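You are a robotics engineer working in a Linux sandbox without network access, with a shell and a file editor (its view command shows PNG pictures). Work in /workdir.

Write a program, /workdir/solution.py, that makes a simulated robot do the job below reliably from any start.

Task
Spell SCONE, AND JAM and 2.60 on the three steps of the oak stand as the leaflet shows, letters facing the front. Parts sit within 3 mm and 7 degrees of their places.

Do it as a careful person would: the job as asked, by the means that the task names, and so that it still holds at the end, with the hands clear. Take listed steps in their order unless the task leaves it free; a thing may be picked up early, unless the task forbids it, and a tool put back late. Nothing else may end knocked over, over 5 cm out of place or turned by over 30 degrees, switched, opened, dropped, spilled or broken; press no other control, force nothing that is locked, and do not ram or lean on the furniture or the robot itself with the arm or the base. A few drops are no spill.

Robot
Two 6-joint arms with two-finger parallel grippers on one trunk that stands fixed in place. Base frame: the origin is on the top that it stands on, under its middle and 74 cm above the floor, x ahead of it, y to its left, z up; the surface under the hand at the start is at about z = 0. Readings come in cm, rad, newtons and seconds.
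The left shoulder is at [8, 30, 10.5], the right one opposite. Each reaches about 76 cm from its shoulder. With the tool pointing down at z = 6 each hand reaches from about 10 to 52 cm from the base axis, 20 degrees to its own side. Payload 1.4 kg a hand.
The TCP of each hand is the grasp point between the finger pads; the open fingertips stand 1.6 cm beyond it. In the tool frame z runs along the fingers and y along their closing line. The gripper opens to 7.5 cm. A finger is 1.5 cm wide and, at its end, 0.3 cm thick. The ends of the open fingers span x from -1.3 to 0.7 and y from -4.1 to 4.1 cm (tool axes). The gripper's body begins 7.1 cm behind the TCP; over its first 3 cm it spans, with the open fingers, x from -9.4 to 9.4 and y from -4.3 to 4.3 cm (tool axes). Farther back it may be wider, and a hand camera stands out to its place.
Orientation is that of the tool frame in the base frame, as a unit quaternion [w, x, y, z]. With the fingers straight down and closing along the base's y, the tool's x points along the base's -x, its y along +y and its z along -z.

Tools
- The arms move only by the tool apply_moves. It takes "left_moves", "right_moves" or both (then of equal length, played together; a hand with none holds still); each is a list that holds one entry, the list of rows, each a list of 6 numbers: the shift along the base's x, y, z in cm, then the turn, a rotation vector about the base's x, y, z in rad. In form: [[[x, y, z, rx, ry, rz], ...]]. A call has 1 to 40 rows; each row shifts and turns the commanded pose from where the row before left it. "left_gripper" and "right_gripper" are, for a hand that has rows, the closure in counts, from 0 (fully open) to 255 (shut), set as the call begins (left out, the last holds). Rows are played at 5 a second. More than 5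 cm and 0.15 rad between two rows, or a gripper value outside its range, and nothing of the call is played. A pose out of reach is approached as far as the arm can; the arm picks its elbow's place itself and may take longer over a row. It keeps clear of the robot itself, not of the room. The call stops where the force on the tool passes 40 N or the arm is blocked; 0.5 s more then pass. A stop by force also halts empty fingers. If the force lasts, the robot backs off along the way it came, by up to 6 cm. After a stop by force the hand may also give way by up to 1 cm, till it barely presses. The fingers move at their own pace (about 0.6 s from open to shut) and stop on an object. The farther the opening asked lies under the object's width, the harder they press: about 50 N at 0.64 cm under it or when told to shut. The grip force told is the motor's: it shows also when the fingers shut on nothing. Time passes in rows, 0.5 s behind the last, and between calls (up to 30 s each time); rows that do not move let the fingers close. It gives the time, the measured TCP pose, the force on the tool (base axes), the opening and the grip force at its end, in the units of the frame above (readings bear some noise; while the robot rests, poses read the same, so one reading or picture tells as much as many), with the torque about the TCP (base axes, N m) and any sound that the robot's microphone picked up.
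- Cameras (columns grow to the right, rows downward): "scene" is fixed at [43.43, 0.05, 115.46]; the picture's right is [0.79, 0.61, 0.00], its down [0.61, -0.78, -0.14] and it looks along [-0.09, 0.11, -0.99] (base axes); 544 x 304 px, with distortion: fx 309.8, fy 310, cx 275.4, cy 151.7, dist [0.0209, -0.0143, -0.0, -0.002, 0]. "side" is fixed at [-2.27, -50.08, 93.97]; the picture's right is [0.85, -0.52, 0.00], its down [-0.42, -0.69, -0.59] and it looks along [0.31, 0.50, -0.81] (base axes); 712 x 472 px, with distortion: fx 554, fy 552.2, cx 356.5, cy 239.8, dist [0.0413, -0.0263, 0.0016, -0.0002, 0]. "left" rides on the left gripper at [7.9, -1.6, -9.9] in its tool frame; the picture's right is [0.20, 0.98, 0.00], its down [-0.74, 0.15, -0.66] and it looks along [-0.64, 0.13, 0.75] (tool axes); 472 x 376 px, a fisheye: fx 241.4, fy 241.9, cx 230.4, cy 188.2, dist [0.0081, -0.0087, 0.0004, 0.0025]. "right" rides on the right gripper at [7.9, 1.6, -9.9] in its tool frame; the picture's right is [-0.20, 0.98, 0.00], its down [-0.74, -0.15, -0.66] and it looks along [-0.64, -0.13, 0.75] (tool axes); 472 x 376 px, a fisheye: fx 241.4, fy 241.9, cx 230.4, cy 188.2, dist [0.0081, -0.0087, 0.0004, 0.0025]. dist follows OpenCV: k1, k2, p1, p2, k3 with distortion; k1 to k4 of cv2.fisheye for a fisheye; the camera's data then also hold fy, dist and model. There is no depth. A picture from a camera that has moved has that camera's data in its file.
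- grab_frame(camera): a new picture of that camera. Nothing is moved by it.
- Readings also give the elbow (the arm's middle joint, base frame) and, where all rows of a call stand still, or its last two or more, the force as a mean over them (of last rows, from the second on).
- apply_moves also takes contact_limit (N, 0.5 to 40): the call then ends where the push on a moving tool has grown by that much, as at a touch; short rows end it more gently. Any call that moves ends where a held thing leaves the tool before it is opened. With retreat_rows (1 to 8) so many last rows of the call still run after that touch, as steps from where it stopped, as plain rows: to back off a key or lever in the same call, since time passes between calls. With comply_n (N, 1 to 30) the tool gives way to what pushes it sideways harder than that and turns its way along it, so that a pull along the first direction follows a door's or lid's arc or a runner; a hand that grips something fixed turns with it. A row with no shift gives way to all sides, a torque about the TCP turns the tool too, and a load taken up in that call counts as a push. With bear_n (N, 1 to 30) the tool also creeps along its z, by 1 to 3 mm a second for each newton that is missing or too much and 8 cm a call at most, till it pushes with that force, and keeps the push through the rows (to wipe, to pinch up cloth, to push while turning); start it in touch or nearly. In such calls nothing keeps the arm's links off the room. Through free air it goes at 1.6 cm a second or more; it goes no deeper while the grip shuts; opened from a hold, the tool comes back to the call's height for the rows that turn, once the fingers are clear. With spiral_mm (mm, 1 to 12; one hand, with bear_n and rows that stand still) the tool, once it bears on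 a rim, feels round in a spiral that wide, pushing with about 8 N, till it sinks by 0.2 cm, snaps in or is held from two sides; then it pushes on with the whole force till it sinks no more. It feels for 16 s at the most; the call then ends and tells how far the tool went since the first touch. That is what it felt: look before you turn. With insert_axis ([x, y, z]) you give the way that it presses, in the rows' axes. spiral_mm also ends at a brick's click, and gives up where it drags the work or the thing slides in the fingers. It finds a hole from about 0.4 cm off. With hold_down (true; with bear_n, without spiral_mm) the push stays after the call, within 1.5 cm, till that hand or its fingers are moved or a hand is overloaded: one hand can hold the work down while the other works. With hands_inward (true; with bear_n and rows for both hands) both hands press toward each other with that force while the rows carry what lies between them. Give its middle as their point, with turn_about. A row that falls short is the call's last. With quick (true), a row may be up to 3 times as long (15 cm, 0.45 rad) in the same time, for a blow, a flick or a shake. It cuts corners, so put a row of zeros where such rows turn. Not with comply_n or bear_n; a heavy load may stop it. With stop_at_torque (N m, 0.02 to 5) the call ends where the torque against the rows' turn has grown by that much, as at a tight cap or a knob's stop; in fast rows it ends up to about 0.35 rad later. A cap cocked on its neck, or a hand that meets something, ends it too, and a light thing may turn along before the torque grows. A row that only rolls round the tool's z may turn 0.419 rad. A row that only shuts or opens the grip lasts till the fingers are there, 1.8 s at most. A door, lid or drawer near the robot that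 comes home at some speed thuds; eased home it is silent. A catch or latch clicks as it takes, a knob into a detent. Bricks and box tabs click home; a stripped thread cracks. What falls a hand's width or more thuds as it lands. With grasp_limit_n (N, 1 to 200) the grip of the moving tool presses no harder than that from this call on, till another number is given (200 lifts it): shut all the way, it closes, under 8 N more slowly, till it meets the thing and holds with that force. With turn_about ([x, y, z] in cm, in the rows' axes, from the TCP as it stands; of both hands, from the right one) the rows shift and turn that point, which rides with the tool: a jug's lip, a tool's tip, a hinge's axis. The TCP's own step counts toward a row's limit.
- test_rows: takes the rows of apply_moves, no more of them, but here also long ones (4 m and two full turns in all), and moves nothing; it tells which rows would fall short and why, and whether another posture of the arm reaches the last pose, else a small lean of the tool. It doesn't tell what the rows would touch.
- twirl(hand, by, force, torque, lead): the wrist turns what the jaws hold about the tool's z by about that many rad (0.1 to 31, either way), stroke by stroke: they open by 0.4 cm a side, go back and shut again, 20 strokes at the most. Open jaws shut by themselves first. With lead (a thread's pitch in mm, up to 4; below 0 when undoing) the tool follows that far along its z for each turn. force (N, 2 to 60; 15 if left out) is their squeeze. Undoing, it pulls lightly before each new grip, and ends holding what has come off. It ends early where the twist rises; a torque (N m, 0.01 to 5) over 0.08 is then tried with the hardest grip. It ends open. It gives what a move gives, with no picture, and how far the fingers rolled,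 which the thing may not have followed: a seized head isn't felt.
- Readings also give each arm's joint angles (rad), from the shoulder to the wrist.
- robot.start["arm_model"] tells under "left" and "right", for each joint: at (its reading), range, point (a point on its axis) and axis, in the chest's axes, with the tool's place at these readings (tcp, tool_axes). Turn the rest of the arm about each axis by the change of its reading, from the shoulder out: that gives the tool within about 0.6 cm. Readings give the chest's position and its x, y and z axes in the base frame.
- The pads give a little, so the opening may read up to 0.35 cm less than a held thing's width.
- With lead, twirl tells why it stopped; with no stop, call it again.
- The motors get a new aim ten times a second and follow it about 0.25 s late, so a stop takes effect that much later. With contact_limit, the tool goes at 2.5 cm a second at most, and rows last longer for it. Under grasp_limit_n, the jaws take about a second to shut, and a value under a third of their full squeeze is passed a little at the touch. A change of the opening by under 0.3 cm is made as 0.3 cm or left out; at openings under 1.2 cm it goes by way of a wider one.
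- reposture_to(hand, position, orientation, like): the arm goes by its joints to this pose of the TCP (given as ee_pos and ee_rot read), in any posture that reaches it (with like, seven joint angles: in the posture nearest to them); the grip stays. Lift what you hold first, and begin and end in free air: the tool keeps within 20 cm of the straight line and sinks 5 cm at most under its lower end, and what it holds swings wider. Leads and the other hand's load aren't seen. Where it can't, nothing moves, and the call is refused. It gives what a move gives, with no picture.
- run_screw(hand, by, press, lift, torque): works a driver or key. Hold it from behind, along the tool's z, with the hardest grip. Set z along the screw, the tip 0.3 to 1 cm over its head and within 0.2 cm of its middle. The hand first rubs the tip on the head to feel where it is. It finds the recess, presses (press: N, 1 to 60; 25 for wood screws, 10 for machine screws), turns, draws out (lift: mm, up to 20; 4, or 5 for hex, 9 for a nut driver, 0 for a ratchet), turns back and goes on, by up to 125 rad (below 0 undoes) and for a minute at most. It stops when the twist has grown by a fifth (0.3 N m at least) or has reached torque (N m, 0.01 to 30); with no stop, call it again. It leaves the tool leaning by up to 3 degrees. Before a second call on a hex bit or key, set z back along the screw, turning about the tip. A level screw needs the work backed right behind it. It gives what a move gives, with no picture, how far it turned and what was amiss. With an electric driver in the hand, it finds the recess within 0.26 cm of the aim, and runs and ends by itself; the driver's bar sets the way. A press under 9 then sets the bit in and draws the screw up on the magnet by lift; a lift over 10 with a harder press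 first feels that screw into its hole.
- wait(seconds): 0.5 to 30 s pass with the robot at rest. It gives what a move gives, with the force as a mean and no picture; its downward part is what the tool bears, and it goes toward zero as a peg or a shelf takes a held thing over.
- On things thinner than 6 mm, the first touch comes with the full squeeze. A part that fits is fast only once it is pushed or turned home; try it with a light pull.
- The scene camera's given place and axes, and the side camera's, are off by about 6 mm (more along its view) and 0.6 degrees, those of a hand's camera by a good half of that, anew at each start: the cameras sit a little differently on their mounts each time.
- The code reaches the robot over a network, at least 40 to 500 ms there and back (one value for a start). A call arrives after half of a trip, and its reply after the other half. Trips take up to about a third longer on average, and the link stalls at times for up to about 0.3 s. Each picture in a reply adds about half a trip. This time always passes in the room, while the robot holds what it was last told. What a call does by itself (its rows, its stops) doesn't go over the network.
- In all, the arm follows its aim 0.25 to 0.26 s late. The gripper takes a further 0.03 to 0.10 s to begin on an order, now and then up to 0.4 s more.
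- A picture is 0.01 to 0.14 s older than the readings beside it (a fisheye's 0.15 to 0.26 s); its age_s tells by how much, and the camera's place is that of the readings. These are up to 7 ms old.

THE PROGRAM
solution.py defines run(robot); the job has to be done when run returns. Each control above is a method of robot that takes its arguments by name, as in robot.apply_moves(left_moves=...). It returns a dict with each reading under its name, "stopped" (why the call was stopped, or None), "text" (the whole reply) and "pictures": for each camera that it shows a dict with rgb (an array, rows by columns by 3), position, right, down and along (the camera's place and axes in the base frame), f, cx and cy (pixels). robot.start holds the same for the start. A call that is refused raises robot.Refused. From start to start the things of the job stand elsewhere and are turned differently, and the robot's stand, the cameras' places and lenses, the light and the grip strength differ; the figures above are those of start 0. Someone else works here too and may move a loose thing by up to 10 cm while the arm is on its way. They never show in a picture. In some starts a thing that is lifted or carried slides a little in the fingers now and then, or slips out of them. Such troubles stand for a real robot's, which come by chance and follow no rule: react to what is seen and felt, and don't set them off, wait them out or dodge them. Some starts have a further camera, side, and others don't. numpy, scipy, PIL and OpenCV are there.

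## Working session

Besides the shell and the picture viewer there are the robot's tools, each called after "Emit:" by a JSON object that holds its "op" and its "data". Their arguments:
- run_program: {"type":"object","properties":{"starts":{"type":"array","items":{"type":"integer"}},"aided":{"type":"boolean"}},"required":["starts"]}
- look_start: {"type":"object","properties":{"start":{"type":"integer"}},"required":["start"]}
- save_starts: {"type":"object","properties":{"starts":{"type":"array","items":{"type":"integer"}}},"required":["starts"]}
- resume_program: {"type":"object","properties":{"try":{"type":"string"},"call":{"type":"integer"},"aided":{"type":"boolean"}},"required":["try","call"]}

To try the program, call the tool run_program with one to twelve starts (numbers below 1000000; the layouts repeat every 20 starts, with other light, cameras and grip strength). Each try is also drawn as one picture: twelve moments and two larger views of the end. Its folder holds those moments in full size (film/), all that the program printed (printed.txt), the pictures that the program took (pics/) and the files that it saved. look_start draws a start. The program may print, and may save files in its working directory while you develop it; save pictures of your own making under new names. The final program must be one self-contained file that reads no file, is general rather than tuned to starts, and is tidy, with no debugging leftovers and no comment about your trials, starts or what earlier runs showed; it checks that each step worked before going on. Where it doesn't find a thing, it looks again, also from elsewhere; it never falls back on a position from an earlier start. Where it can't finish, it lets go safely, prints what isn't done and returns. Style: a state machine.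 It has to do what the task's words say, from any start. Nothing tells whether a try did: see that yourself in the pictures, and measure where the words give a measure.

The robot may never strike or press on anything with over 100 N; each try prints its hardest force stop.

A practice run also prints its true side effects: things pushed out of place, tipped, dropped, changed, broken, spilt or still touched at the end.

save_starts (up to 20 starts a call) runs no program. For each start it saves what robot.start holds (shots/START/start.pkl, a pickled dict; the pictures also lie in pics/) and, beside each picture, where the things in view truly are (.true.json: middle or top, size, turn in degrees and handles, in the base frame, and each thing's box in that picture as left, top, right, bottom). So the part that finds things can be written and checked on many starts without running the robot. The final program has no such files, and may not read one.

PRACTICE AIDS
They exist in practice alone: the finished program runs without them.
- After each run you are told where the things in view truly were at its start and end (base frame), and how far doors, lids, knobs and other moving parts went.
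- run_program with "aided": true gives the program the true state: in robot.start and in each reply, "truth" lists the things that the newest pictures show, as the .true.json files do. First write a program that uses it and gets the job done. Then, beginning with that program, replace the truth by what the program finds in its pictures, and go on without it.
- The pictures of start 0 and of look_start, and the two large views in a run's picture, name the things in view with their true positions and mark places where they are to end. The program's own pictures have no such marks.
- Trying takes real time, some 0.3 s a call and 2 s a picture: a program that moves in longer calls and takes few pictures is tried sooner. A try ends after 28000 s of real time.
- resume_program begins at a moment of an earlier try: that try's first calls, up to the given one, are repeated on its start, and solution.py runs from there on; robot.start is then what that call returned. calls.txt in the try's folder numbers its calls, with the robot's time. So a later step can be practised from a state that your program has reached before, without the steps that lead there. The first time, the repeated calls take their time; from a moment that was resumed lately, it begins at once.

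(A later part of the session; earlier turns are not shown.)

Emit:
{"op": "run_program", "data": {"starts": [2,3,5,8]}}

```text
start 2: the program ran to its end; ended at 401 s after 182 calls; force stops 0; side effects: none; picture: runs/011_start2/film.png
truly, at the start (base frame, cm): oak letter stand middle [33.7, 1.3, 10.8], turned -91.0 degrees; letter a tile middle [45.1, 36.3, 3.8], turned -91.0 degrees; letter a tile middle [45.0, 30.1, 3.8], turned -91.0 degrees; letter c tile middle [44.9, 23.9, 3.8], turned -91.0 degrees; letter d tile middle [36.6, 36.4, 3.8], turned -91.0 degrees; letter e tile middle [36.5, 30.2, 3.8], turned -91.0 degrees; letter j tile middle [36.4, 24.0, 3.8], turned -91.0 degrees; letter m tile middle [28.1, 36.5, 3.8], turned -91.0 degrees; letter n tile middle [28.0, 30.3, 3.8], turned -91.0 degrees; letter n tile middle [27.9, 24.1, 3.8], turned -91.0 degrees; letter o tile middle [44.3, -21.7, 3.8], turned -91.0 degrees; letter s tile middle [44.2, -34.1, 3.8], turned -91.0 degrees; figure nought tile middle [35.8, -27.8, 3.8], turned -91.0 degrees; figure two tile middle [35.7, -34.0, 3.8], turned -91.0 degrees; figure six tile middle [27.2, -33.8, 3.8], turned -91.0 degrees; letter r tile middle [44.3, -27.9, 3.8], turned -91.0 degrees
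truly, at the end (base frame, cm): oak letter stand middle [33.7, 1.3, 10.8], turned -91.0 degrees; letter a tile middle [33.3, 12.7, 8.8], turned -91.0 degrees; letter a tile middle [33.1, -6.3, 8.8], turned -91.0 degrees; letter c tile middle [38.4, 5.0, 12.6], turned -91.0 degrees; letter d tile middle [33.2, 5.1, 8.8], turned -91.0 degrees; letter e tile middle [38.3, -6.3, 12.6], turned -91.0 degrees; letter j tile middle [33.1, -2.5, 8.8], turned -91.0 degrees; letter m tile middle [33.0, -10.1, 8.8], turned -91.0 degrees; letter n tile middle [38.3, -2.6, 12.6], turned -91.0 degrees; letter n tile middle [33.2, 8.9, 8.8], turned -91.0 degrees; letter o tile middle [38.4, 1.2, 12.6], turned -91.0 degrees; letter s tile middle [38.4, 8.8, 12.6], turned -91.0 degrees; figure nought tile middle [35.8, -27.8, 3.8], turned -91.0 degrees; figure two tile middle [62.1, -37.8, 0.4], turned -76.0 degrees; figure six tile middle [27.2, -33.8, 3.8], turned -91.0 degrees; letter r tile middle [44.3, -27.9, 3.8], turned -91.0 degrees
59 share=0.60 blur=8.2 [-0.012  0.002  0.006 -0.019 -0.136  0.242]
  [pic 61 stand]
   tile n=85 near=19 far=48 [-0.002 -0.    -0.003 -0.012  0.033  0.006] [-0.001  0.02  -0.003 -0.379  0.017 -0.144] SHIFTED
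STATE insert
  > 7 rows t=366.3 gap=0.78 F=[ 0.5 -0.8  1.1]   [32.456 -9.727 12.702]
   stand n=145 share=0.62 blur=4.5 [-0.001  0.     0.002  0.039  0.04   0.068]
  [pic 62 stand]
   tile n=71 near=47 far=50 [ 0.003 -0.001  0.002  0.005  0.01  -0.003] [ 0.003  0.019  0.002 -0.285 -0.011  0.176] 
   MISS [-0.001 -0.121  0.149] (0, 0)
  > 9 rows t=369.1 gap=0.78 F=[ 0.6 -2.3  1.5]   [32.595 -9.795 12.085]
   DOWN [-0.015 -0.057 -0.466] [ 0.6 -2.3  1.5]
STATE release
  > 5 rows t=370.8 gap=0.78 F=[ 0.2 -2.1  0.4]   [32.542 -9.857 11.484]
   SEAT [ 0.046 -0.14  -1.063] [ 0.2 -2.1  0.4]
  > 14 rows t=374.4 gap=1.38 F=[ 1.1 -1.1  0.5] {'left_gripper': 207}  [32.511 -9.776 16.007]
   stand n=163 share=0.58 blur=5.3 [-0.003  0.002  0.001 -0.083 -0.073  0.065]
  [pic 63 stand]
   tile n=80 near=41 far=47 [ 0.004 -0.002  0.011 -0.011 -0.066  0.003] [ 0.07  -0.004 -0.012 -0.066  0.011  0.073] 
STATE choose
===== 2 cost 0.00 side -1 grip [39] ('board', 35.2, 0.0, np.float64(1.0)) False -> ('stand', -3.8, -5.700000000000001, 1.2000000000000002) False
STATE take
  > 32 rows t=382.5 gap=1.38 F=[0.9 0.3 0.5]   [18.962 52.589 22.139]
  > 24 rows t=388.0 gap=2.3 F=[0.7 0.2 0.9] {'right_gripper': 176}  [ 35.97  -33.673  10.743]
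   board n=477 share=0.75 blur=5.0 [-0.006  0.004  0.005 -0.211 -0.023 -0.118]
  [pic 64 board]
   tile n=98 near=69 far=70 [-0.    -0.    -0.012  0.021 -0.008 -0.012] [ 0.003 -0.003 -0.019  0.007 -0.    -0.044] 
  > 10 rows t=391.1 gap=2.3 F=[0.5 0.3 0.7]   [ 35.912 -33.662   6.03 ]
   off [ 0.001 -0.006 -0.004  0.041  0.125 -0.038]
  > 3 rows t=392.7 gap=0.78 F=[-0.3  0.7  1.6] {'right_gripper': 255}  [ 35.922 -33.662   6.04 ]
   board n=348 share=0.74 blur=3.4 [-0.003  0.002 -0.001  0.032 -0.03   0.019]
  [pic 65 board]
   held [-0.    -0.007 -0.     0.121 -0.     0.002]
  > 9 rows t=395.5 gap=0.78 F=[-0.1 -0.4 -0.6]   [ 35.845 -33.673  10.07 ]
STATE carry
   lean 0.0
  > 35 rows t=400.3 gap=0.0 F=[-1.9  0.3 -1.7]  stopped in row 9 (right hand): the held thing left the tool; the commanded pose is now the measured one [ 50.597 -41.033  27.62 ]
SETBACK the hand was stopped on its way: stopped in row 9 (right hand): the held thing left the tool; the commanded pose is now the measured one
  [pic 66 left]
  [pic 67 right]
  [pic 68 scene]
real 444

start 3: the program ran to its end; ended at 303 s after 138 calls; force stops 0; side effects: none; picture: runs/011_start3/film.png
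truly, at the start (base frame, cm): oak letter stand middle [30.4, -1.6, 10.8], turned -20.0 degrees; letter a tile middle [40.0, 30.2, 3.8], turned -90.0 degrees; letter a tile middle [40.0, 24.0, 3.8], turned -90.0 degrees; letter c tile middle [40.0, 17.8, 3.8], turned -90.0 degrees; letter d tile middle [31.5, 30.2, 3.8], turned -90.0 degrees; letter e tile middle [31.5, 24.0, 3.8], turned -90.0 degrees; letter j tile middle [31.5, 17.8, 3.8], turned -90.0 degrees; letter m tile middle [23.0, 30.2, 3.8], turned -90.0 degrees; letter n tile middle [23.0, 24.0, 3.8], turned -90.0 degrees; letter n tile middle [23.0, 17.8, 3.8], turned -90.0 degrees; letter o tile middle [40.0, -27.8, 3.8], turned -90.0 degrees; letter s tile middle [40.0, -40.2, 3.8], turned -90.0 degrees; figure nought tile middle [31.5, -34.0, 3.8], turned -90.0 degrees; figure two tile middle [31.5, -40.2, 3.8], turned -90.0 degrees; figure six tile middle [23.0, -40.2, 3.8], turned -90.0 degrees; letter r tile middle [40.0, -34.0, 3.8], turned -90.0 degrees
truly, at the end (base frame, cm): oak letter stand middle [30.4, -1.6, 10.8], turned -20.0 degrees; letter a tile middle [19.4, 1.7, 8.8], turned -20.0 degrees; letter a tile middle [40.0, 24.0, 3.8], turned -90.0 degrees; letter c tile middle [28.4, 4.1, 12.6], turned -20.0 degrees; letter d tile middle [31.5, 30.2, 3.8], turned -90.0 degrees; letter e tile middle [39.1, 0.1, 12.6], turned -20.0 degrees; letter j tile middle [31.5, 17.8, 3.8], turned -90.0 degrees; letter m tile middle [23.0, 30.2, 3.8], turned -90.0 degrees; letter n tile middle [35.6, 1.5, 12.6], turned -20.0 degrees; letter n tile middle [39.9, 34.2, 3.6], turned 90.0 degrees; letter o tile middle [31.9, 2.8, 12.6], turned -20.0 degrees; letter s tile middle [24.8, 5.3,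 12.6], turned -20.0 degrees; figure nought tile middle [31.5, -34.0, 3.8], turned -90.0 degrees; figure two tile middle [31.5, -40.2, 3.8], turned -90.0 degrees; figure six tile middle [23.0, -40.2, 3.8], turned -90.0 degrees; letter stand leaflet middle [59.3, 15.6, 13.3], turned -90.0 degrees
  0.014 -0.059 -0.007] [-0.068  0.191 -0.011 -0.346 -0.131 -0.646] SHIFTED
  > 10 rows t=266.9 gap=2.27 F=[0.2 0.6 1.3]   [22.807 19.485  5.903]
   off [-0.005  0.003 -0.004 -0.032  0.     0.053]
  > 3 rows t=268.3 gap=0.78 F=[0.3 0.7 0.2] {'left_gripper': 255}  [22.77  19.376  5.91 ]
   board n=244 share=0.77 blur=4.3 [ 0.001  0.002 -0.007 -0.091 -0.071 -0.029]
  [pic 46 board]
   held [ 0.     0.002 -0.    -0.049  0.     0.047]
  > 9 rows t=270.8 gap=0.78 F=[-0.6  0.5 -0.9]   [22.93  19.502  9.973]
STATE carry
   lean 0.0
  > 12 rows t=273.9 gap=0.78 F=[-0.2  0.6 -0.9]   [39.545 30.843 10.249]
   board n=368 share=0.76 blur=4.6 [ 0.005  0.007 -0.003 -0.254  0.119 -0.095]
  [pic 47 board]
   tile n=85 near=17 far=28 [ 0.003  0.002  0.001 -0.019  0.041 -0.008] [ 0.004 -0.042  0.     0.224  0.034 -0.056] SHIFTED
STATE insert
  > 7 rows t=276.1 gap=0.78 F=[ 0.3  0.3 -0.2]   [39.78  30.932  7.628]
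   board n=331 share=0.72 blur=2.8 [ 0.001 -0.    -0.003  0.02  -0.04  -0.044]
  [pic 48 board]
   tile n=88 near=28 far=52 [ 0.002  0.002  0.     0.009  0.005 -0.007] [ 0.001  0.208  0.001  0.73  -0.011 -0.511] SHIFTED
   MISS [-0.131  0.02   0.066] (0, 0)
  > 36 rows t=284.2 gap=0.78 F=[ 0.2  0.  -0.5]   [39.699 32.065  6.71 ]
   DOWN [-0.171  0.042 -0.708] [ 0.2  0.  -0.5]
STATE release
  > 4 rows t=285.5 gap=0.78 F=[-1.5  1.5  2.7]   [39.671 31.942  6.548]
   SEAT [ 0.032  0.052 -0.849] [-1.5  1.5  2.7]
  > 14 rows t=289.1 gap=1.39 F=[-0.5  0.7 -0.9] {'left_gripper': 207}  [39.771 32.053 10.724]
   board n=432 share=0.73 blur=3.2 [ 0.003  0.007 -0.    -0.216  0.034  0.032]
  [pic 49 board]
   tile n=85 near=39 far=52 [-0.002 -0.     0.001  0.035  0.066 -0.002] [-0.07  -0.013  0.011  0.05   0.203 -0.276] SHIFTED
STATE choose
===== N cost 0.00 side 1 grip [11] ('board', -35.2, 8.5, np.float64(1.0)) False -> ('stand', -7.6, -0.5, 5.0) False
STATE take
  > 40 rows t=298.4 gap=2.29 F=[ 1.3  0.6 -0.2] {'left_gripper': 176}  [39.726 30.574 10.837]
   board n=449 share=0.67 blur=4.5 [ 0.006 -0.001 -0.007  0.046 -0.039 -0.098]
  [pic 50 board]
   tile n=98 near=27 far=59 [ 0.005  0.     0.    -0.055  0.119 -0.009] [ 0.076 -0.114  0.009 -0.561  0.056  0.174] SHIFTED
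  > 10 rows t=301.2 gap=2.29 F=[-0.5  0.2  0.4]   [39.547 30.887  6.125]
   off [-0.003 -0.     0.003  0.157 -0.113 -0.143]
  > 3 rows t=302.6 gap=0.0 F=[-0.3  0.9  0.4] {'left_gripper': 255}  [39.518 30.858  6.086]
SETBACK the fingers missed the tile
  [pic 51 left]
  [pic 52 right]
  [pic 53 scene]
real 343

start 5: the program ran to its end; ended at 479 s after 231 calls; force stops 0; side effects: none; picture: runs/011_start5/film.png
truly, at the start (base frame, cm): oak letter stand middle [35.8, 5.1, 10.8], turned -175.0 degrees; letter a tile middle [45.0, 35.2, 3.8], turned -90.0 degrees; letter a tile middle [45.0, 29.0, 3.8], turned -90.0 degrees; letter c tile middle [45.0, 22.8, 3.8], turned -90.0 degrees; letter d tile middle [36.5, 35.2, 3.8], turned -90.0 degrees; letter e tile middle [36.5, 29.0, 3.8], turned -90.0 degrees; letter j tile middle [36.5, 22.8, 3.8], turned -90.0 degrees; letter m tile middle [28.0, 35.2, 3.8], turned -90.0 degrees; letter n tile middle [28.0, 29.0, 3.8], turned -90.0 degrees; letter n tile middle [28.0, 22.8, 3.8], turned -90.0 degrees; letter o tile middle [45.0, -22.8, 3.8], turned -90.0 degrees; letter s tile middle [45.0, -35.2, 3.8], turned -90.0 degrees; figure nought tile middle [36.5, -29.0, 3.8], turned -90.0 degrees; figure two tile middle [36.5, -35.2, 3.8], turned -90.0 degrees; figure six tile middle [28.0, -35.2, 3.8], turned -90.0 degrees; letter r tile middle [45.0, -29.0, 3.8], turned -90.0 degrees
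truly, at the end (base frame, cm): oak letter stand middle [35.8, 5.1, 10.8], turned -175.0 degrees; letter a tile middle [47.1, 6.6, 8.8], turned -175.0 degrees; letter a tile middle [28.2, 5.0, 8.8], turned -175.0 degrees; letter c tile middle [40.0, 0.8, 12.6], turned -175.0 degrees; letter d tile middle [39.6, 6.0, 8.8], turned -175.0 degrees; letter e tile middle [28.7, -0.3, 12.6], turned -175.0 degrees; letter j tile middle [32.0, 5.2, 8.8], turned -175.0 degrees; letter m tile middle [24.5, 4.6, 8.8], turned -175.0 degrees; letter n tile middle [32.5, 0.1, 12.6], turned -175.0 degrees; letter n tile middle [43.4, 6.3, 8.8], turned -175.0 degrees; letter o tile middle [36.3, 0.4, 12.6], turned -175.0 degrees; letter s tile middle [43.8, 1.1, 12.6], turned -175.0 degrees; figure nought tile middle [31.5, 10.5, 5.0], turned -175.0 degrees; figure two tile middle [39.1, 11.2, 5.0], turned -175.0 degrees; figure six tile middle [35.3, 10.8, 5.0], turned -175.0 degrees; figure five tile middle [28.0, -29.0, 3.8], turned -90.0 degrees
.1] {'right_gripper': 207}  [35.145 11.552 12.344]
   stand n=169 share=0.54 blur=4.7 [0.002 0.    0.    0.009 0.018 0.065]
  [pic 79 stand]
   tile n=97 near=78 far=82 [ 0.001  0.    -0.001 -0.02  -0.05  -0.005] [ 0.016  0.129 -0.004 -0.023 -0.052  0.332] 
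STATE choose
===== 0 cost 0.22 side -1 grip [43] ('board', 29.0, 0.0, np.float64(1.0)) False -> ('stand', 3.8, -5.700000000000001, 1.2000000000000002) False
STATE take
  > 26 rows t=442.6 gap=2.3 F=[ 1.5 -0.6  0.4] {'right_gripper': 176}  [ 37.754 -27.989  10.729]
   board n=419 share=0.70 blur=5.7 [-0.003  0.001  0.003  0.026 -0.058 -0.166]
  [pic 80 board]
   tile n=97 near=51 far=58 [ 0.009  0.001 -0.018  0.037 -0.035 -0.01 ] [ 0.02   0.004 -0.     0.113 -0.951  0.23 ] 
  > 10 rows t=445.6 gap=2.3 F=[0.1 0.1 0.6]   [ 37.409 -28.166   6.048]
   off [-0.001 -0.002  0.001 -0.019  0.193 -0.084]
  > 3 rows t=447.0 gap=0.81 F=[-1.2  0.3  0.3] {'right_gripper': 255}  [ 37.529 -28.174   6.091]
   board n=341 share=0.63 blur=4.7 [-0.001  0.001  0.     0.022  0.005 -0.024]
  [pic 81 board]
   held [-0.    -0.002 -0.    -0.108  0.    -0.137]
  > 9 rows t=449.6 gap=0.78 F=[ 0.  -0.2  0.2]   [ 37.444 -28.162  10.169]
STATE carry
   lean -0.05235987755982989
  > 39 rows t=459.7 gap=0.78 F=[-0.2 -2.  -1. ]   [29.565 10.666 11.86 ]
   stand n=186 share=0.57 blur=7.3 [ 0.008  0.002  0.006 -0.175  0.201  0.193]
  [pic 82 stand]
   tile n=83 near=60 far=60 [ 0.004 -0.003 -0.002 -0.033  0.011  0.035] [ 0.005 -0.006 -0.002 -0.06   0.014  0.012] 
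STATE insert
  > 7 rows t=462.1 gap=0.78 F=[0.5 1.3 0.5]   [30.944 11.117  8.854]
   stand n=125 share=0.56 blur=4.6 [ 0.003 -0.    -0.002  0.086 -0.013  0.078]
  [pic 83 stand]
   tile n=82 near=59 far=59 [ 0.002  0.004 -0.001 -0.019  0.007  0.003] [ 0.003  0.004 -0.001 -0.029  0.008 -0.006] 
   MISS [ 0.167 -0.046  0.144] (0, 0)
  > 9 rows t=464.8 gap=0.78 F=[0.  0.4 0.1]   [31.074 11.191  8.127]
   DOWN [-0.104 -0.044 -0.53 ] [0.  0.4 0.1]
STATE release
  > 5 rows t=466.4 gap=0.78 F=[0.8 2.2 1. ]   [31.079 11.15   7.544]
   SEAT [-0.066 -0.013 -1.114] [0.8 2.2 1. ]
  > 14 rows t=470.0 gap=1.38 F=[ 0.   0.1 -0.3] {'right_gripper': 207}  [29.54  10.781 12.296]
   stand n=202 share=0.52 blur=4.2 [ 0.     0.001  0.003 -0.159  0.064  0.021]
  [pic 84 stand]
   tile n=89 near=75 far=78 [ 0.002  0.001 -0.011  0.    -0.074 -0.008] [ 0.011  0.019 -0.015 -0.165 -0.062 -0.158] 
STATE choose
STATE finish
  > 37 rows t=478.8 gap=1.38 F=[ 0.4  1.4 -1. ]   [ 18.969 -52.592  22.094]
real 549

start 8: the program ran to its end; ended at 96 s after 59 calls; force stops 0; side effects: special s is still touched; special stand is still touched; picture: runs/011_start8/film.png
truly, at the start (base frame, cm): oak letter stand middle [38.2, 3.3, 10.8], turned 100.0 degrees; letter a tile middle [45.0, 35.2, 3.8], turned -90.0 degrees; letter a tile middle [45.0, 29.0, 3.8], turned -90.0 degrees; letter c tile middle [45.0, 22.8, 3.8], turned -90.0 degrees; letter d tile middle [36.5, 35.2, 3.8], turned -90.0 degrees; letter e tile middle [36.5, 29.0, 3.8], turned -90.0 degrees; letter j tile middle [36.5, 22.8, 3.8], turned -90.0 degrees; letter m tile middle [28.0, 35.2, 3.8], turned -90.0 degrees; letter n tile middle [28.0, 29.0, 3.8], turned -90.0 degrees; letter n tile middle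 [28.0, 22.8, 3.8], turned -90.0 degrees; letter o tile middle [45.0, -22.8, 3.8], turned -90.0 degrees; letter s tile middle [45.0, -35.2, 3.8], turned -90.0 degrees; figure nought tile middle [36.5, -29.0, 3.8], turned -90.0 degrees; figure two tile middle [36.5, -35.2, 3.8], turned -90.0 degrees; figure six tile middle [28.0, -35.2, 3.8], turned -90.0 degrees; letter r tile middle [45.0, -29.0, 3.8], turned -90.0 degrees
truly, at the end (base frame, cm): oak letter stand middle [37.8, 3.2, 11.1], turned 100.0 degrees; letter a tile middle [44.9, 35.2, 3.8], turned -90.0 degrees; letter a tile middle [44.9, 29.0, 3.8], turned -90.0 degrees; letter c tile middle [44.9, 22.8, 3.8], turned -90.0 degrees; letter d tile middle [36.4, 35.2, 3.8], turned -90.0 degrees; letter e tile middle [36.4, 29.0, 3.8], turned -90.0 degrees; letter j tile middle [36.4, 22.8, 3.8], turned -90.0 degrees; letter m tile middle [27.9, 35.2, 3.8], turned -90.0 degrees; letter n tile middle [27.9, 29.0, 3.8], turned -90.0 degrees; letter n tile middle [27.9, 22.8, 3.8], turned -90.0 degrees; letter o tile middle [44.9, -22.8, 3.8], turned -90.0 degrees; letter s tile middle [34.4, -5.3, 14.6], turned 100.0 degrees; figure nought tile middle [36.4, -29.0, 3.8], turned -90.0 degrees; figure two tile middle [36.4, -35.2, 3.8], turned -90.0 degrees; figure six tile middle [27.9, -35.2, 3.8], turned -90.0 degrees; letter tile board middle [36.5, 0.0, 1.1], turned -90.0 degrees
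 > 9 rows t=69.9 gap=0.8 F=[ 5.   1.3 14.2]   [34.827 -6.093 16.046]
   DOWN [-0.056  0.254 -0.054] [ 5.   1.3 14.2]
  > 4 rows t=71.4 gap=0.8 F=[4.6 2.  0. ]   [35.122 -6.086 16.296]
   stand n=306 share=0.72 blur=1.7 [ 0.003 -0.003  0.001 -0.042  0.013  0.109]
  [pic 19 stand]
   tile n=85 near=63 far=64 [-0.001  0.002 -0.002  0.018 -0.006 -0.013] [-0.002  0.011 -0.001  0.095 -0.013 -0.062] 
   MISS [-0.072  0.002  0.12 ] (-0.2, 0)
  > 11 rows t=74.8 gap=0.8 F=[ 6.9  0.8 17.2]   [35.419 -5.85  16.333]
   DOWN [ 0.222 -0.526  0.234] [ 6.9  0.8 17.2]
  > 4 rows t=76.3 gap=0.8 F=[4.2 2.3 0.8]   [35.072 -6.125 16.367]
   stand n=309 share=0.71 blur=2.5 [-0.    -0.001 -0.003 -0.01  -0.122  0.012]
  [pic 20 stand]
   tile n=85 near=56 far=57 [-0.001  0.    -0.001  0.023 -0.008 -0.01 ] [-0.002  0.008  0.     0.105 -0.016 -0.062] 
   MISS [0.249 0.032 0.322] (0.2, 0.15)
  > 10 rows t=79.4 gap=0.8 F=[ 4.5  2.3 12.9]   [34.467 -6.25  16.018]
   DOWN [-0.09   0.634 -0.106] [ 4.5  2.3 12.9]
  > 4 rows t=80.9 gap=0.8 F=[ 4.3  1.5 -1.1]   [34.961 -6.174 16.336]
   stand n=304 share=0.69 blur=2.0 [ 0.003 -0.003  0.002 -0.115  0.097  0.127]
  [pic 21 stand]
   tile n=85 near=64 far=65 [ 0.002  0.003  0.     0.003  0.009 -0.007] [ 0.003  0.006  0.     0.033  0.005 -0.025] 
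   MISS [-0.143  0.08   0.144] (-0.2, -0.15)
  > 11 rows t=84.2 gap=0.8 F=[ 7.   2.6 15.5]   [35.592 -6.112 16.396]
   DOWN [-0.012 -0.692  0.279] [ 7.   2.6 15.5]
  > 4 rows t=85.7 gap=0.8 F=[ 4.6  0.4 -0.4]   [35.075 -6.241 16.412]
   stand n=311 share=0.74 blur=2.1 [-0.001  0.     0.    -0.03  -0.022 -0.075]
  [pic 22 stand]
   tile n=85 near=57 far=57 [-0.001  0.001 -0.     0.003 -0.009 -0.002] [ 0.004  0.143  0.001  0.056 -0.005 -0.314] 
   MISS [0.008 0.045 0.42 ] (0.2, -0.15)
  > 9 rows t=88.6 gap=0.8 F=[ 5.8  0.6 13.3]   [35.007 -6.308 16.033]
   DOWN [-0.183  0.061 -0.098] [ 5.8  0.6 13.3]
  > 4 rows t=90.1 gap=0.8 F=[ 5.6  0.  -0.9]   [35.062 -6.3   16.26 ]
   stand n=306 share=0.73 blur=2.1 [ 0.003 -0.002  0.001 -0.068  0.108  0.088]
  [pic 23 stand]
   tile n=85 near=61 far=62 [-0.001 -0.003 -0.001  0.035 -0.006 -0.009] [-0.001  0.002 -0.     0.093 -0.011 -0.046] 
   MISS [-0.175  0.021  0.093] (-0.2, 0.15)
  > 11 rows t=93.5 gap=0.8 F=[ 6.8 -1.1 16.5]   [35.148 -6.284 16.414]
   DOWN [-0.053 -0.25   0.282] [ 6.8 -1.1 16.5]
  > 4 rows t=94.9 gap=0.8 F=[ 4.1  0.9 -0.4]   [34.809 -6.396 16.431]
SETBACK the tile won't go into its slot
  [pic 24 left]
  [pic 25 right]
  [pic 26 scene]
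real 154
```

```bash
cd /workdir; for d in runs/011_*; do echo $d; grep -E "=====|DOWN|SEAT|SHIFT|SETBACK|Error|real" $d/printed.txt | cut -c1-140 | sed 's/np.float64//' | awk '/=====/{printf "\n%s %s %s ", $2,$6,$8; next} /DOWN|SEAT/{gsub(/ +/," "); printf "%s", $0; next} {print}' | cut -c1-330; done
```

```text
runs/011_start2

S -1 [48]  DOWN [ 0.012 -0.115 -0.452] [1.2 2.1 1.2] SEAT [-0.046 -0.161 -1.171] [1.2 1.2 0.6]   tile n=92 near=24 far=54 [-0.003 -0.001 -0.004 -0.019  0.042  0.01 ] [ 0.091 -0.012  0.012 -0.117 -0.247 -0.097] SHIFTED

C 1 [17]  DOWN [-0.118 -0.133 -0.541] [-0.4 -1.9 0.7] SEAT [-0.084 -0.196 -1.082] [ 1.2 -0.9 0. ]
O -1 [45]  DOWN [ 0.04 -0.101 -0.839] [ 1.3 1. -0.2] SEAT [ 0.049 -0.122 -0.957] [0.8 1.5 0.5]
N 1 [17]  DOWN [-0.083 -0.17 -0.749] [ 0.8 -1.5 0.7] SEAT [-0.098 -0.159 -0.963] [ 0.2 -0.1 0.6]
E 1 [19]  DOWN [-0.068 -0.104 -0.512] [-0.3 -0.4 -0.1] SEAT [-0.085 -0.142 -1.159] [ 0. -0.8 -0.6]
A 1 [11]  DOWN [-0.123 -0.145 -0.606] [ 1.1 -1. 0.2] SEAT [-0.019 -0.112 -0.947] [0.6 0. 0.4]
N 1 [11]  DOWN [-0.09 -0.041 -0.105] [ 0.2 -0.2 9.4] DOWN [-0.142 -0.229 -0.537] [0.2 0.6 0. ] SEAT [-0.039 -0.195 -1.087] [ 1.4 -0.9 0.2]   tile n=84 near=55 far=65 [-0.005 -0.     0.012  0.001 -0.014 -0.001] [ 0.104 -0.003 -0.009  0.023  0.106 -0.024] SHIFTED

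D 1 [11]  DOWN [-0.089 -0.063 -0.559] [ 1.1 -0.1 0.1] SEAT [-0.07 -0.092 -1.023] [ 0.2 -0.7 1. ]   tile n=68 near=37 far=54 [-0.01  -0.001  0.009 -0.024 -0.024 -0.   ] [ 0.077 -0.028 -0.001 -0.35   0.162 -0.31 ] SHIFTED

J 1 [15]  DOWN [-0.015 -0.164 -0.584] [ 0.8 -0.2 0.8] SEAT [ 0.01 -0.193 -1.095] [ 1.2 -1.2 -0.1]
A 1 [15]  DOWN [-0.126 -0.082 -0.551] [ 1.2 -2.6 -0.3] SEAT [-0.045 -0.128 -1.103] [ 1.2 -1.9 -0.1]
M 1 [15]    tile n=102 near=59 far=68 [-0.007 -0.001 -0.012 -0.026 -0.027 -0.002] [ 0.01  -0.117 -0.028  0.055 -0.034  0.222] SHIFTED
   tile n=85 near=19 far=48 [-0.002 -0.    -0.003 -0.012  0.033  0.006] [-0.001  0.02  -0.003 -0.379  0.017 -0.144] SHIFTED
 DOWN [-0.015 -0.057 -0.466] [ 0.6 -2.3 1.5] SEAT [ 0.046 -0.14 -1.063] [ 0.2 -2.1 0.4]
2 -1 [39] SETBACK the hand was stopped on its way: stopped in row 9 (right hand): the held thing left the tool; the commanded pose is now the measured
real 444
runs/011_start3

S -1 [11]  DOWN [ 0.04 0.048 -0.558] [ 0.4 -0.5 0.9] SEAT [ 0.005 -0.026 -1.089] [-0.3 0.8 0.2]
S 1 [13]  DOWN [-0.031 0.016 -0.537] [ 0. -1.4 0.4] SEAT [-0.045 -0.056 -1.136] [ 0.5 -1.6 0.4]   tile n=92 near=44 far=71 [ 0.004 -0.001 -0.004  0.042 -0.174  0.001] [ 0.079 -0.026 -0.006  0.185 -0.233 -0.181] SHIFTED

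C 1 [15]  DOWN [ 0.01 -0.037 -0.548] [ 0.5 -0.6 0.3] SEAT [ 0.031 -0.082 -1.01 ] [-0.1 -1.6 0.2]
O -1 [19]  DOWN [ 0.077 -0.029 -0.438] [-0.5 1. -0.5] SEAT [ 0.093 -0.059 -1.036] [ 0.3 0.3 -0.4]
N 1 [17]  DOWN [ 0.026 -0.102 -0.5 ] [ 0.4 -1.4 1.1] SEAT [ 0.017 -0.16 -0.997] [ 0.5 -0.1 1.4]   tile n=78 near=27 far=58 [ 0.001 -0.002  0.002  0.03   0.07   0.027] [ 0.075 -0.03  -0.016  0.2   -0.221 -0.104] SHIFTED

E 1 [17]    tile n=97 near=53 far=61 [-0.008  0.001  0.01  -0.012 -0.01  -0.011] [-0.015  0.018  0.037 -0.151 -0.005  0.107] SHIFTED
 DOWN [-0.008 0.179 -0.081] [-2. 2.1 5.3] DOWN [-0.039 -0.047 -0.628] [ 2. -1.6 0.7] SEAT [-0.127 -0.117 -1.07 ] [ 1.5 -1.4 -0.1]   tile n=78 near=29 far=58 [-0.003 -0.003  0.005 -0.035 -0.016 -0.002] [ 0.061 -0.024  0.04   0.039 -0.329 -0.033] SHIFTED

A 1 [7]  DOWN [ 0.04 0.055 -0.465] [-0.2 -0.8 0.4] SEAT [ 0.014 0.054 -1.147] [-0.4 0.1 0. ]   tile n=106 near=75 far=85 [ 0.014 -0.     0.001 -0.044 -0.034 -0.014] [-0.022 -0.017 -0.007  0.017 -0.06  -0.122] SHIFTED

N 1 [31]    tile n=100 near=65 far=79 [-0.012 -0.001 -0.001  0.014 -0.059 -0.007] [-0.068  0.191 -0.011 -0.346 -0.131 -0.646] SHIFTED
   tile n=85 near=17 far=28 [ 0.003  0.002  0.001 -0.019  0.041 -0.008] [ 0.004 -0.042  0.     0.224  0.034 -0.056] SHIFTED
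   tile n=88 near=28 far=52 [ 0.002  0.002  0.     0.009  0.005 -0.007] [ 0.001  0.208  0.001  0.73  -0.011 -0.511] SHIFTED
 DOWN [-0.171 0.042 -0.708] [ 0.2 0. -0.5] SEAT [ 0.032 0.052 -0.849] [-1.5 1.5 2.7]   tile n=85 near=39 far=52 [-0.002 -0.     0.001  0.035  0.066 -0.002] [-0.07  -0.013  0.011  0.05   0.203 -0.276] SHIFTED

N 1 [11]    tile n=98 near=27 far=59 [ 0.005  0.     0.    -0.055  0.119 -0.009] [ 0.076 -0.114  0.009 -0.561  0.056  0.174] SHIFTED
SETBACK the fingers missed the tile
real 343
runs/011_start5

S -1 [48]    tile n=95 near=58 far=65 [ 0.011 -0.001 -0.003 -0.015 -0.016 -0.012] [ 0.034  0.01  -0.002 -0.244  0.049 -0.149] SHIFTED
 DOWN [-0.219 -0.155 -0.103] [-1.6 3.5 6.5] DOWN [-0.26 -0.083 -0.279] [2.4 3. 2.2] DOWN [-0.17 -0.155 -0.124] [-0.4 1.5 7. ] DOWN [-0.262 0.026 -0.36 ] [2.1 0.6 1.7] SEAT [-0.345 0.096 -0.485] [-0.9 3.6 11.9]
C 1 [45]  DOWN [ 0.064 0.071 -0.597] [ 0.9 -1. -0.3] SEAT [-0.002 -0.002 -1.048] [ 0. -1.5 0.6]   tile n=95 near=62 far=83 [ 0.027  0.003  0.003 -0.022 -0.264  0.02 ] [ 0.068  0.034  0.009 -0.294 -0.262 -0.214] SHIFTED

O -1 [47]  DOWN [ 0.08 -0.202 -0.656] [-0.2 -0.9 -0.6] SEAT [-0.089 -0.03 -0.972] [ 0.8 0.5 -0.5]
N 1 [43]  DOWN [-0.023 -0.063 -0.436] [ 0.2 -1.4 -0.7] SEAT [-0.005 -0.028 -1.115] [ 1.5 -1.8 0.1]
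E 1 [41]  DOWN [-0.028 0. -0.765] [ 0.1 -0.8 0.6] SEAT [ 0.066 0.032 -1.163] [ 1. -0.9 0.1]   tile n=94 near=59 far=70 [ 0.007  0.003 -0.011 -0.056  0.048  0.021] [ 0.026  0.036 -0.025 -0.238  0.104 -0.154] SHIFTED

A 1 [43]  DOWN [-0.085 -0.094 -0.619] [ 1.6 -1.5 0.2] SEAT [-0.061 -0.106 -0.896] [ 0.3 -0.6 -0.7]
N 1 [43]  DOWN [ 0.027 -0.002 -0.748] [ 1.4 -0.4 -0.4] SEAT [-0.011 0.018 -1.027] [ 0.9 -0.8 0.1]   tile n=96 near=63 far=75 [ 0.003 -0.     0.001 -0.035 -0.063  0.004] [-0.017  0.032  0.032 -0.347 -0.099 -0.322] SHIFTED

D 1 [41]  DOWN [ 0.03 0.054 -0.567] [ 1. -0.7 1. ] SEAT [ 0.028 -0.043 -1.06 ] [ 0.6 -1.5 0.7]   tile n=101 near=80 far=89 [ 0.004 -0.002 -0.006 -0.031 -0.016 -0.011] [ 0.004  0.034 -0.008 -0.344 -0.015 -0.39 ] SHIFTED

J 1 [39]  DOWN [ 0.015 -0.004 -0.623] [ 0.2 -0.7 0. ] SEAT [ 0.078 0.037 -0.993] [ 1.7 -0.2 0.3]   tile n=97 near=60 far=75 [ 0.001  0.     0.009 -0.026  0.013  0.003] [-0.05   0.046  0.017 -0.294 -0.069 -0.346] SHIFTED

A 1 [41]  DOWN [ 0.067 0.01 -0.595] [ 0.1 -0.1 -0.5] SEAT [ 0.088 -0.004 -1.077] [-0.5 -0.2 0.1]   tile n=96 near=60 far=73 [ 0.004 -0.     0.005  0.022 -0.057 -0.014] [-0.04   0.029  0.026 -0.222 -0.144 -0.302] SHIFTED

M 1 [41]  DOWN [ 0.032 0.009 -0.592] [0.5 0.3 0.2] SEAT [ 0.042 -0.024 -1.111] [ 0.8 0. -0.2]   tile n=97 near=66 far=78 [-0.001 -0.     0.006  0.005 -0.076 -0.006] [-0.013  0.037  0.025 -0.278 -0.105 -0.347] SHIFTED

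2 -1 [47]  DOWN [ 0.001 -0.045 -0.421] [0.4 1.4 0.4] SEAT [ 0.044 -0.1 -1.155] [-0.5 -0.5 -0.3]
6 -1 [45]  DOWN [ 0.124 -0.15 -0.606] [ 1.5 1. -0.2] SEAT [-0.029 -0.022 -0.861] [ 0.6 -0.3 0.5]
0 -1 [43]  DOWN [-0.104 -0.044 -0.53 ] [0. 0.4 0.1] SEAT [-0.066 -0.013 -1.114] [0.8 2.2 1. ]real 549
runs/011_start8

S -1 [19]  DOWN [ 0.076 -0.587 -0.021] [ 1.9 0.5 11.8] DOWN [ 0.111 -0.47 -0.082] [ 2.4 1.1 10.6] DOWN [ 0.139 -0.522 0.211] [ 7.6 0.9 17.4] DOWN [ 0.193 -0.467 0.303] [ 4.6 1.1 13.5] DOWN [-0.056 0.254 -0.054] [ 5. 1.3 14.2] DOWN [ 0.222 -0.526 0.234] [ 6.9 0.8 17.2] DOWN [-0.09 0.634 -0.106] [ 4.5 2.3 12.9] DOWN [-0.012 -0.692
real 154
```

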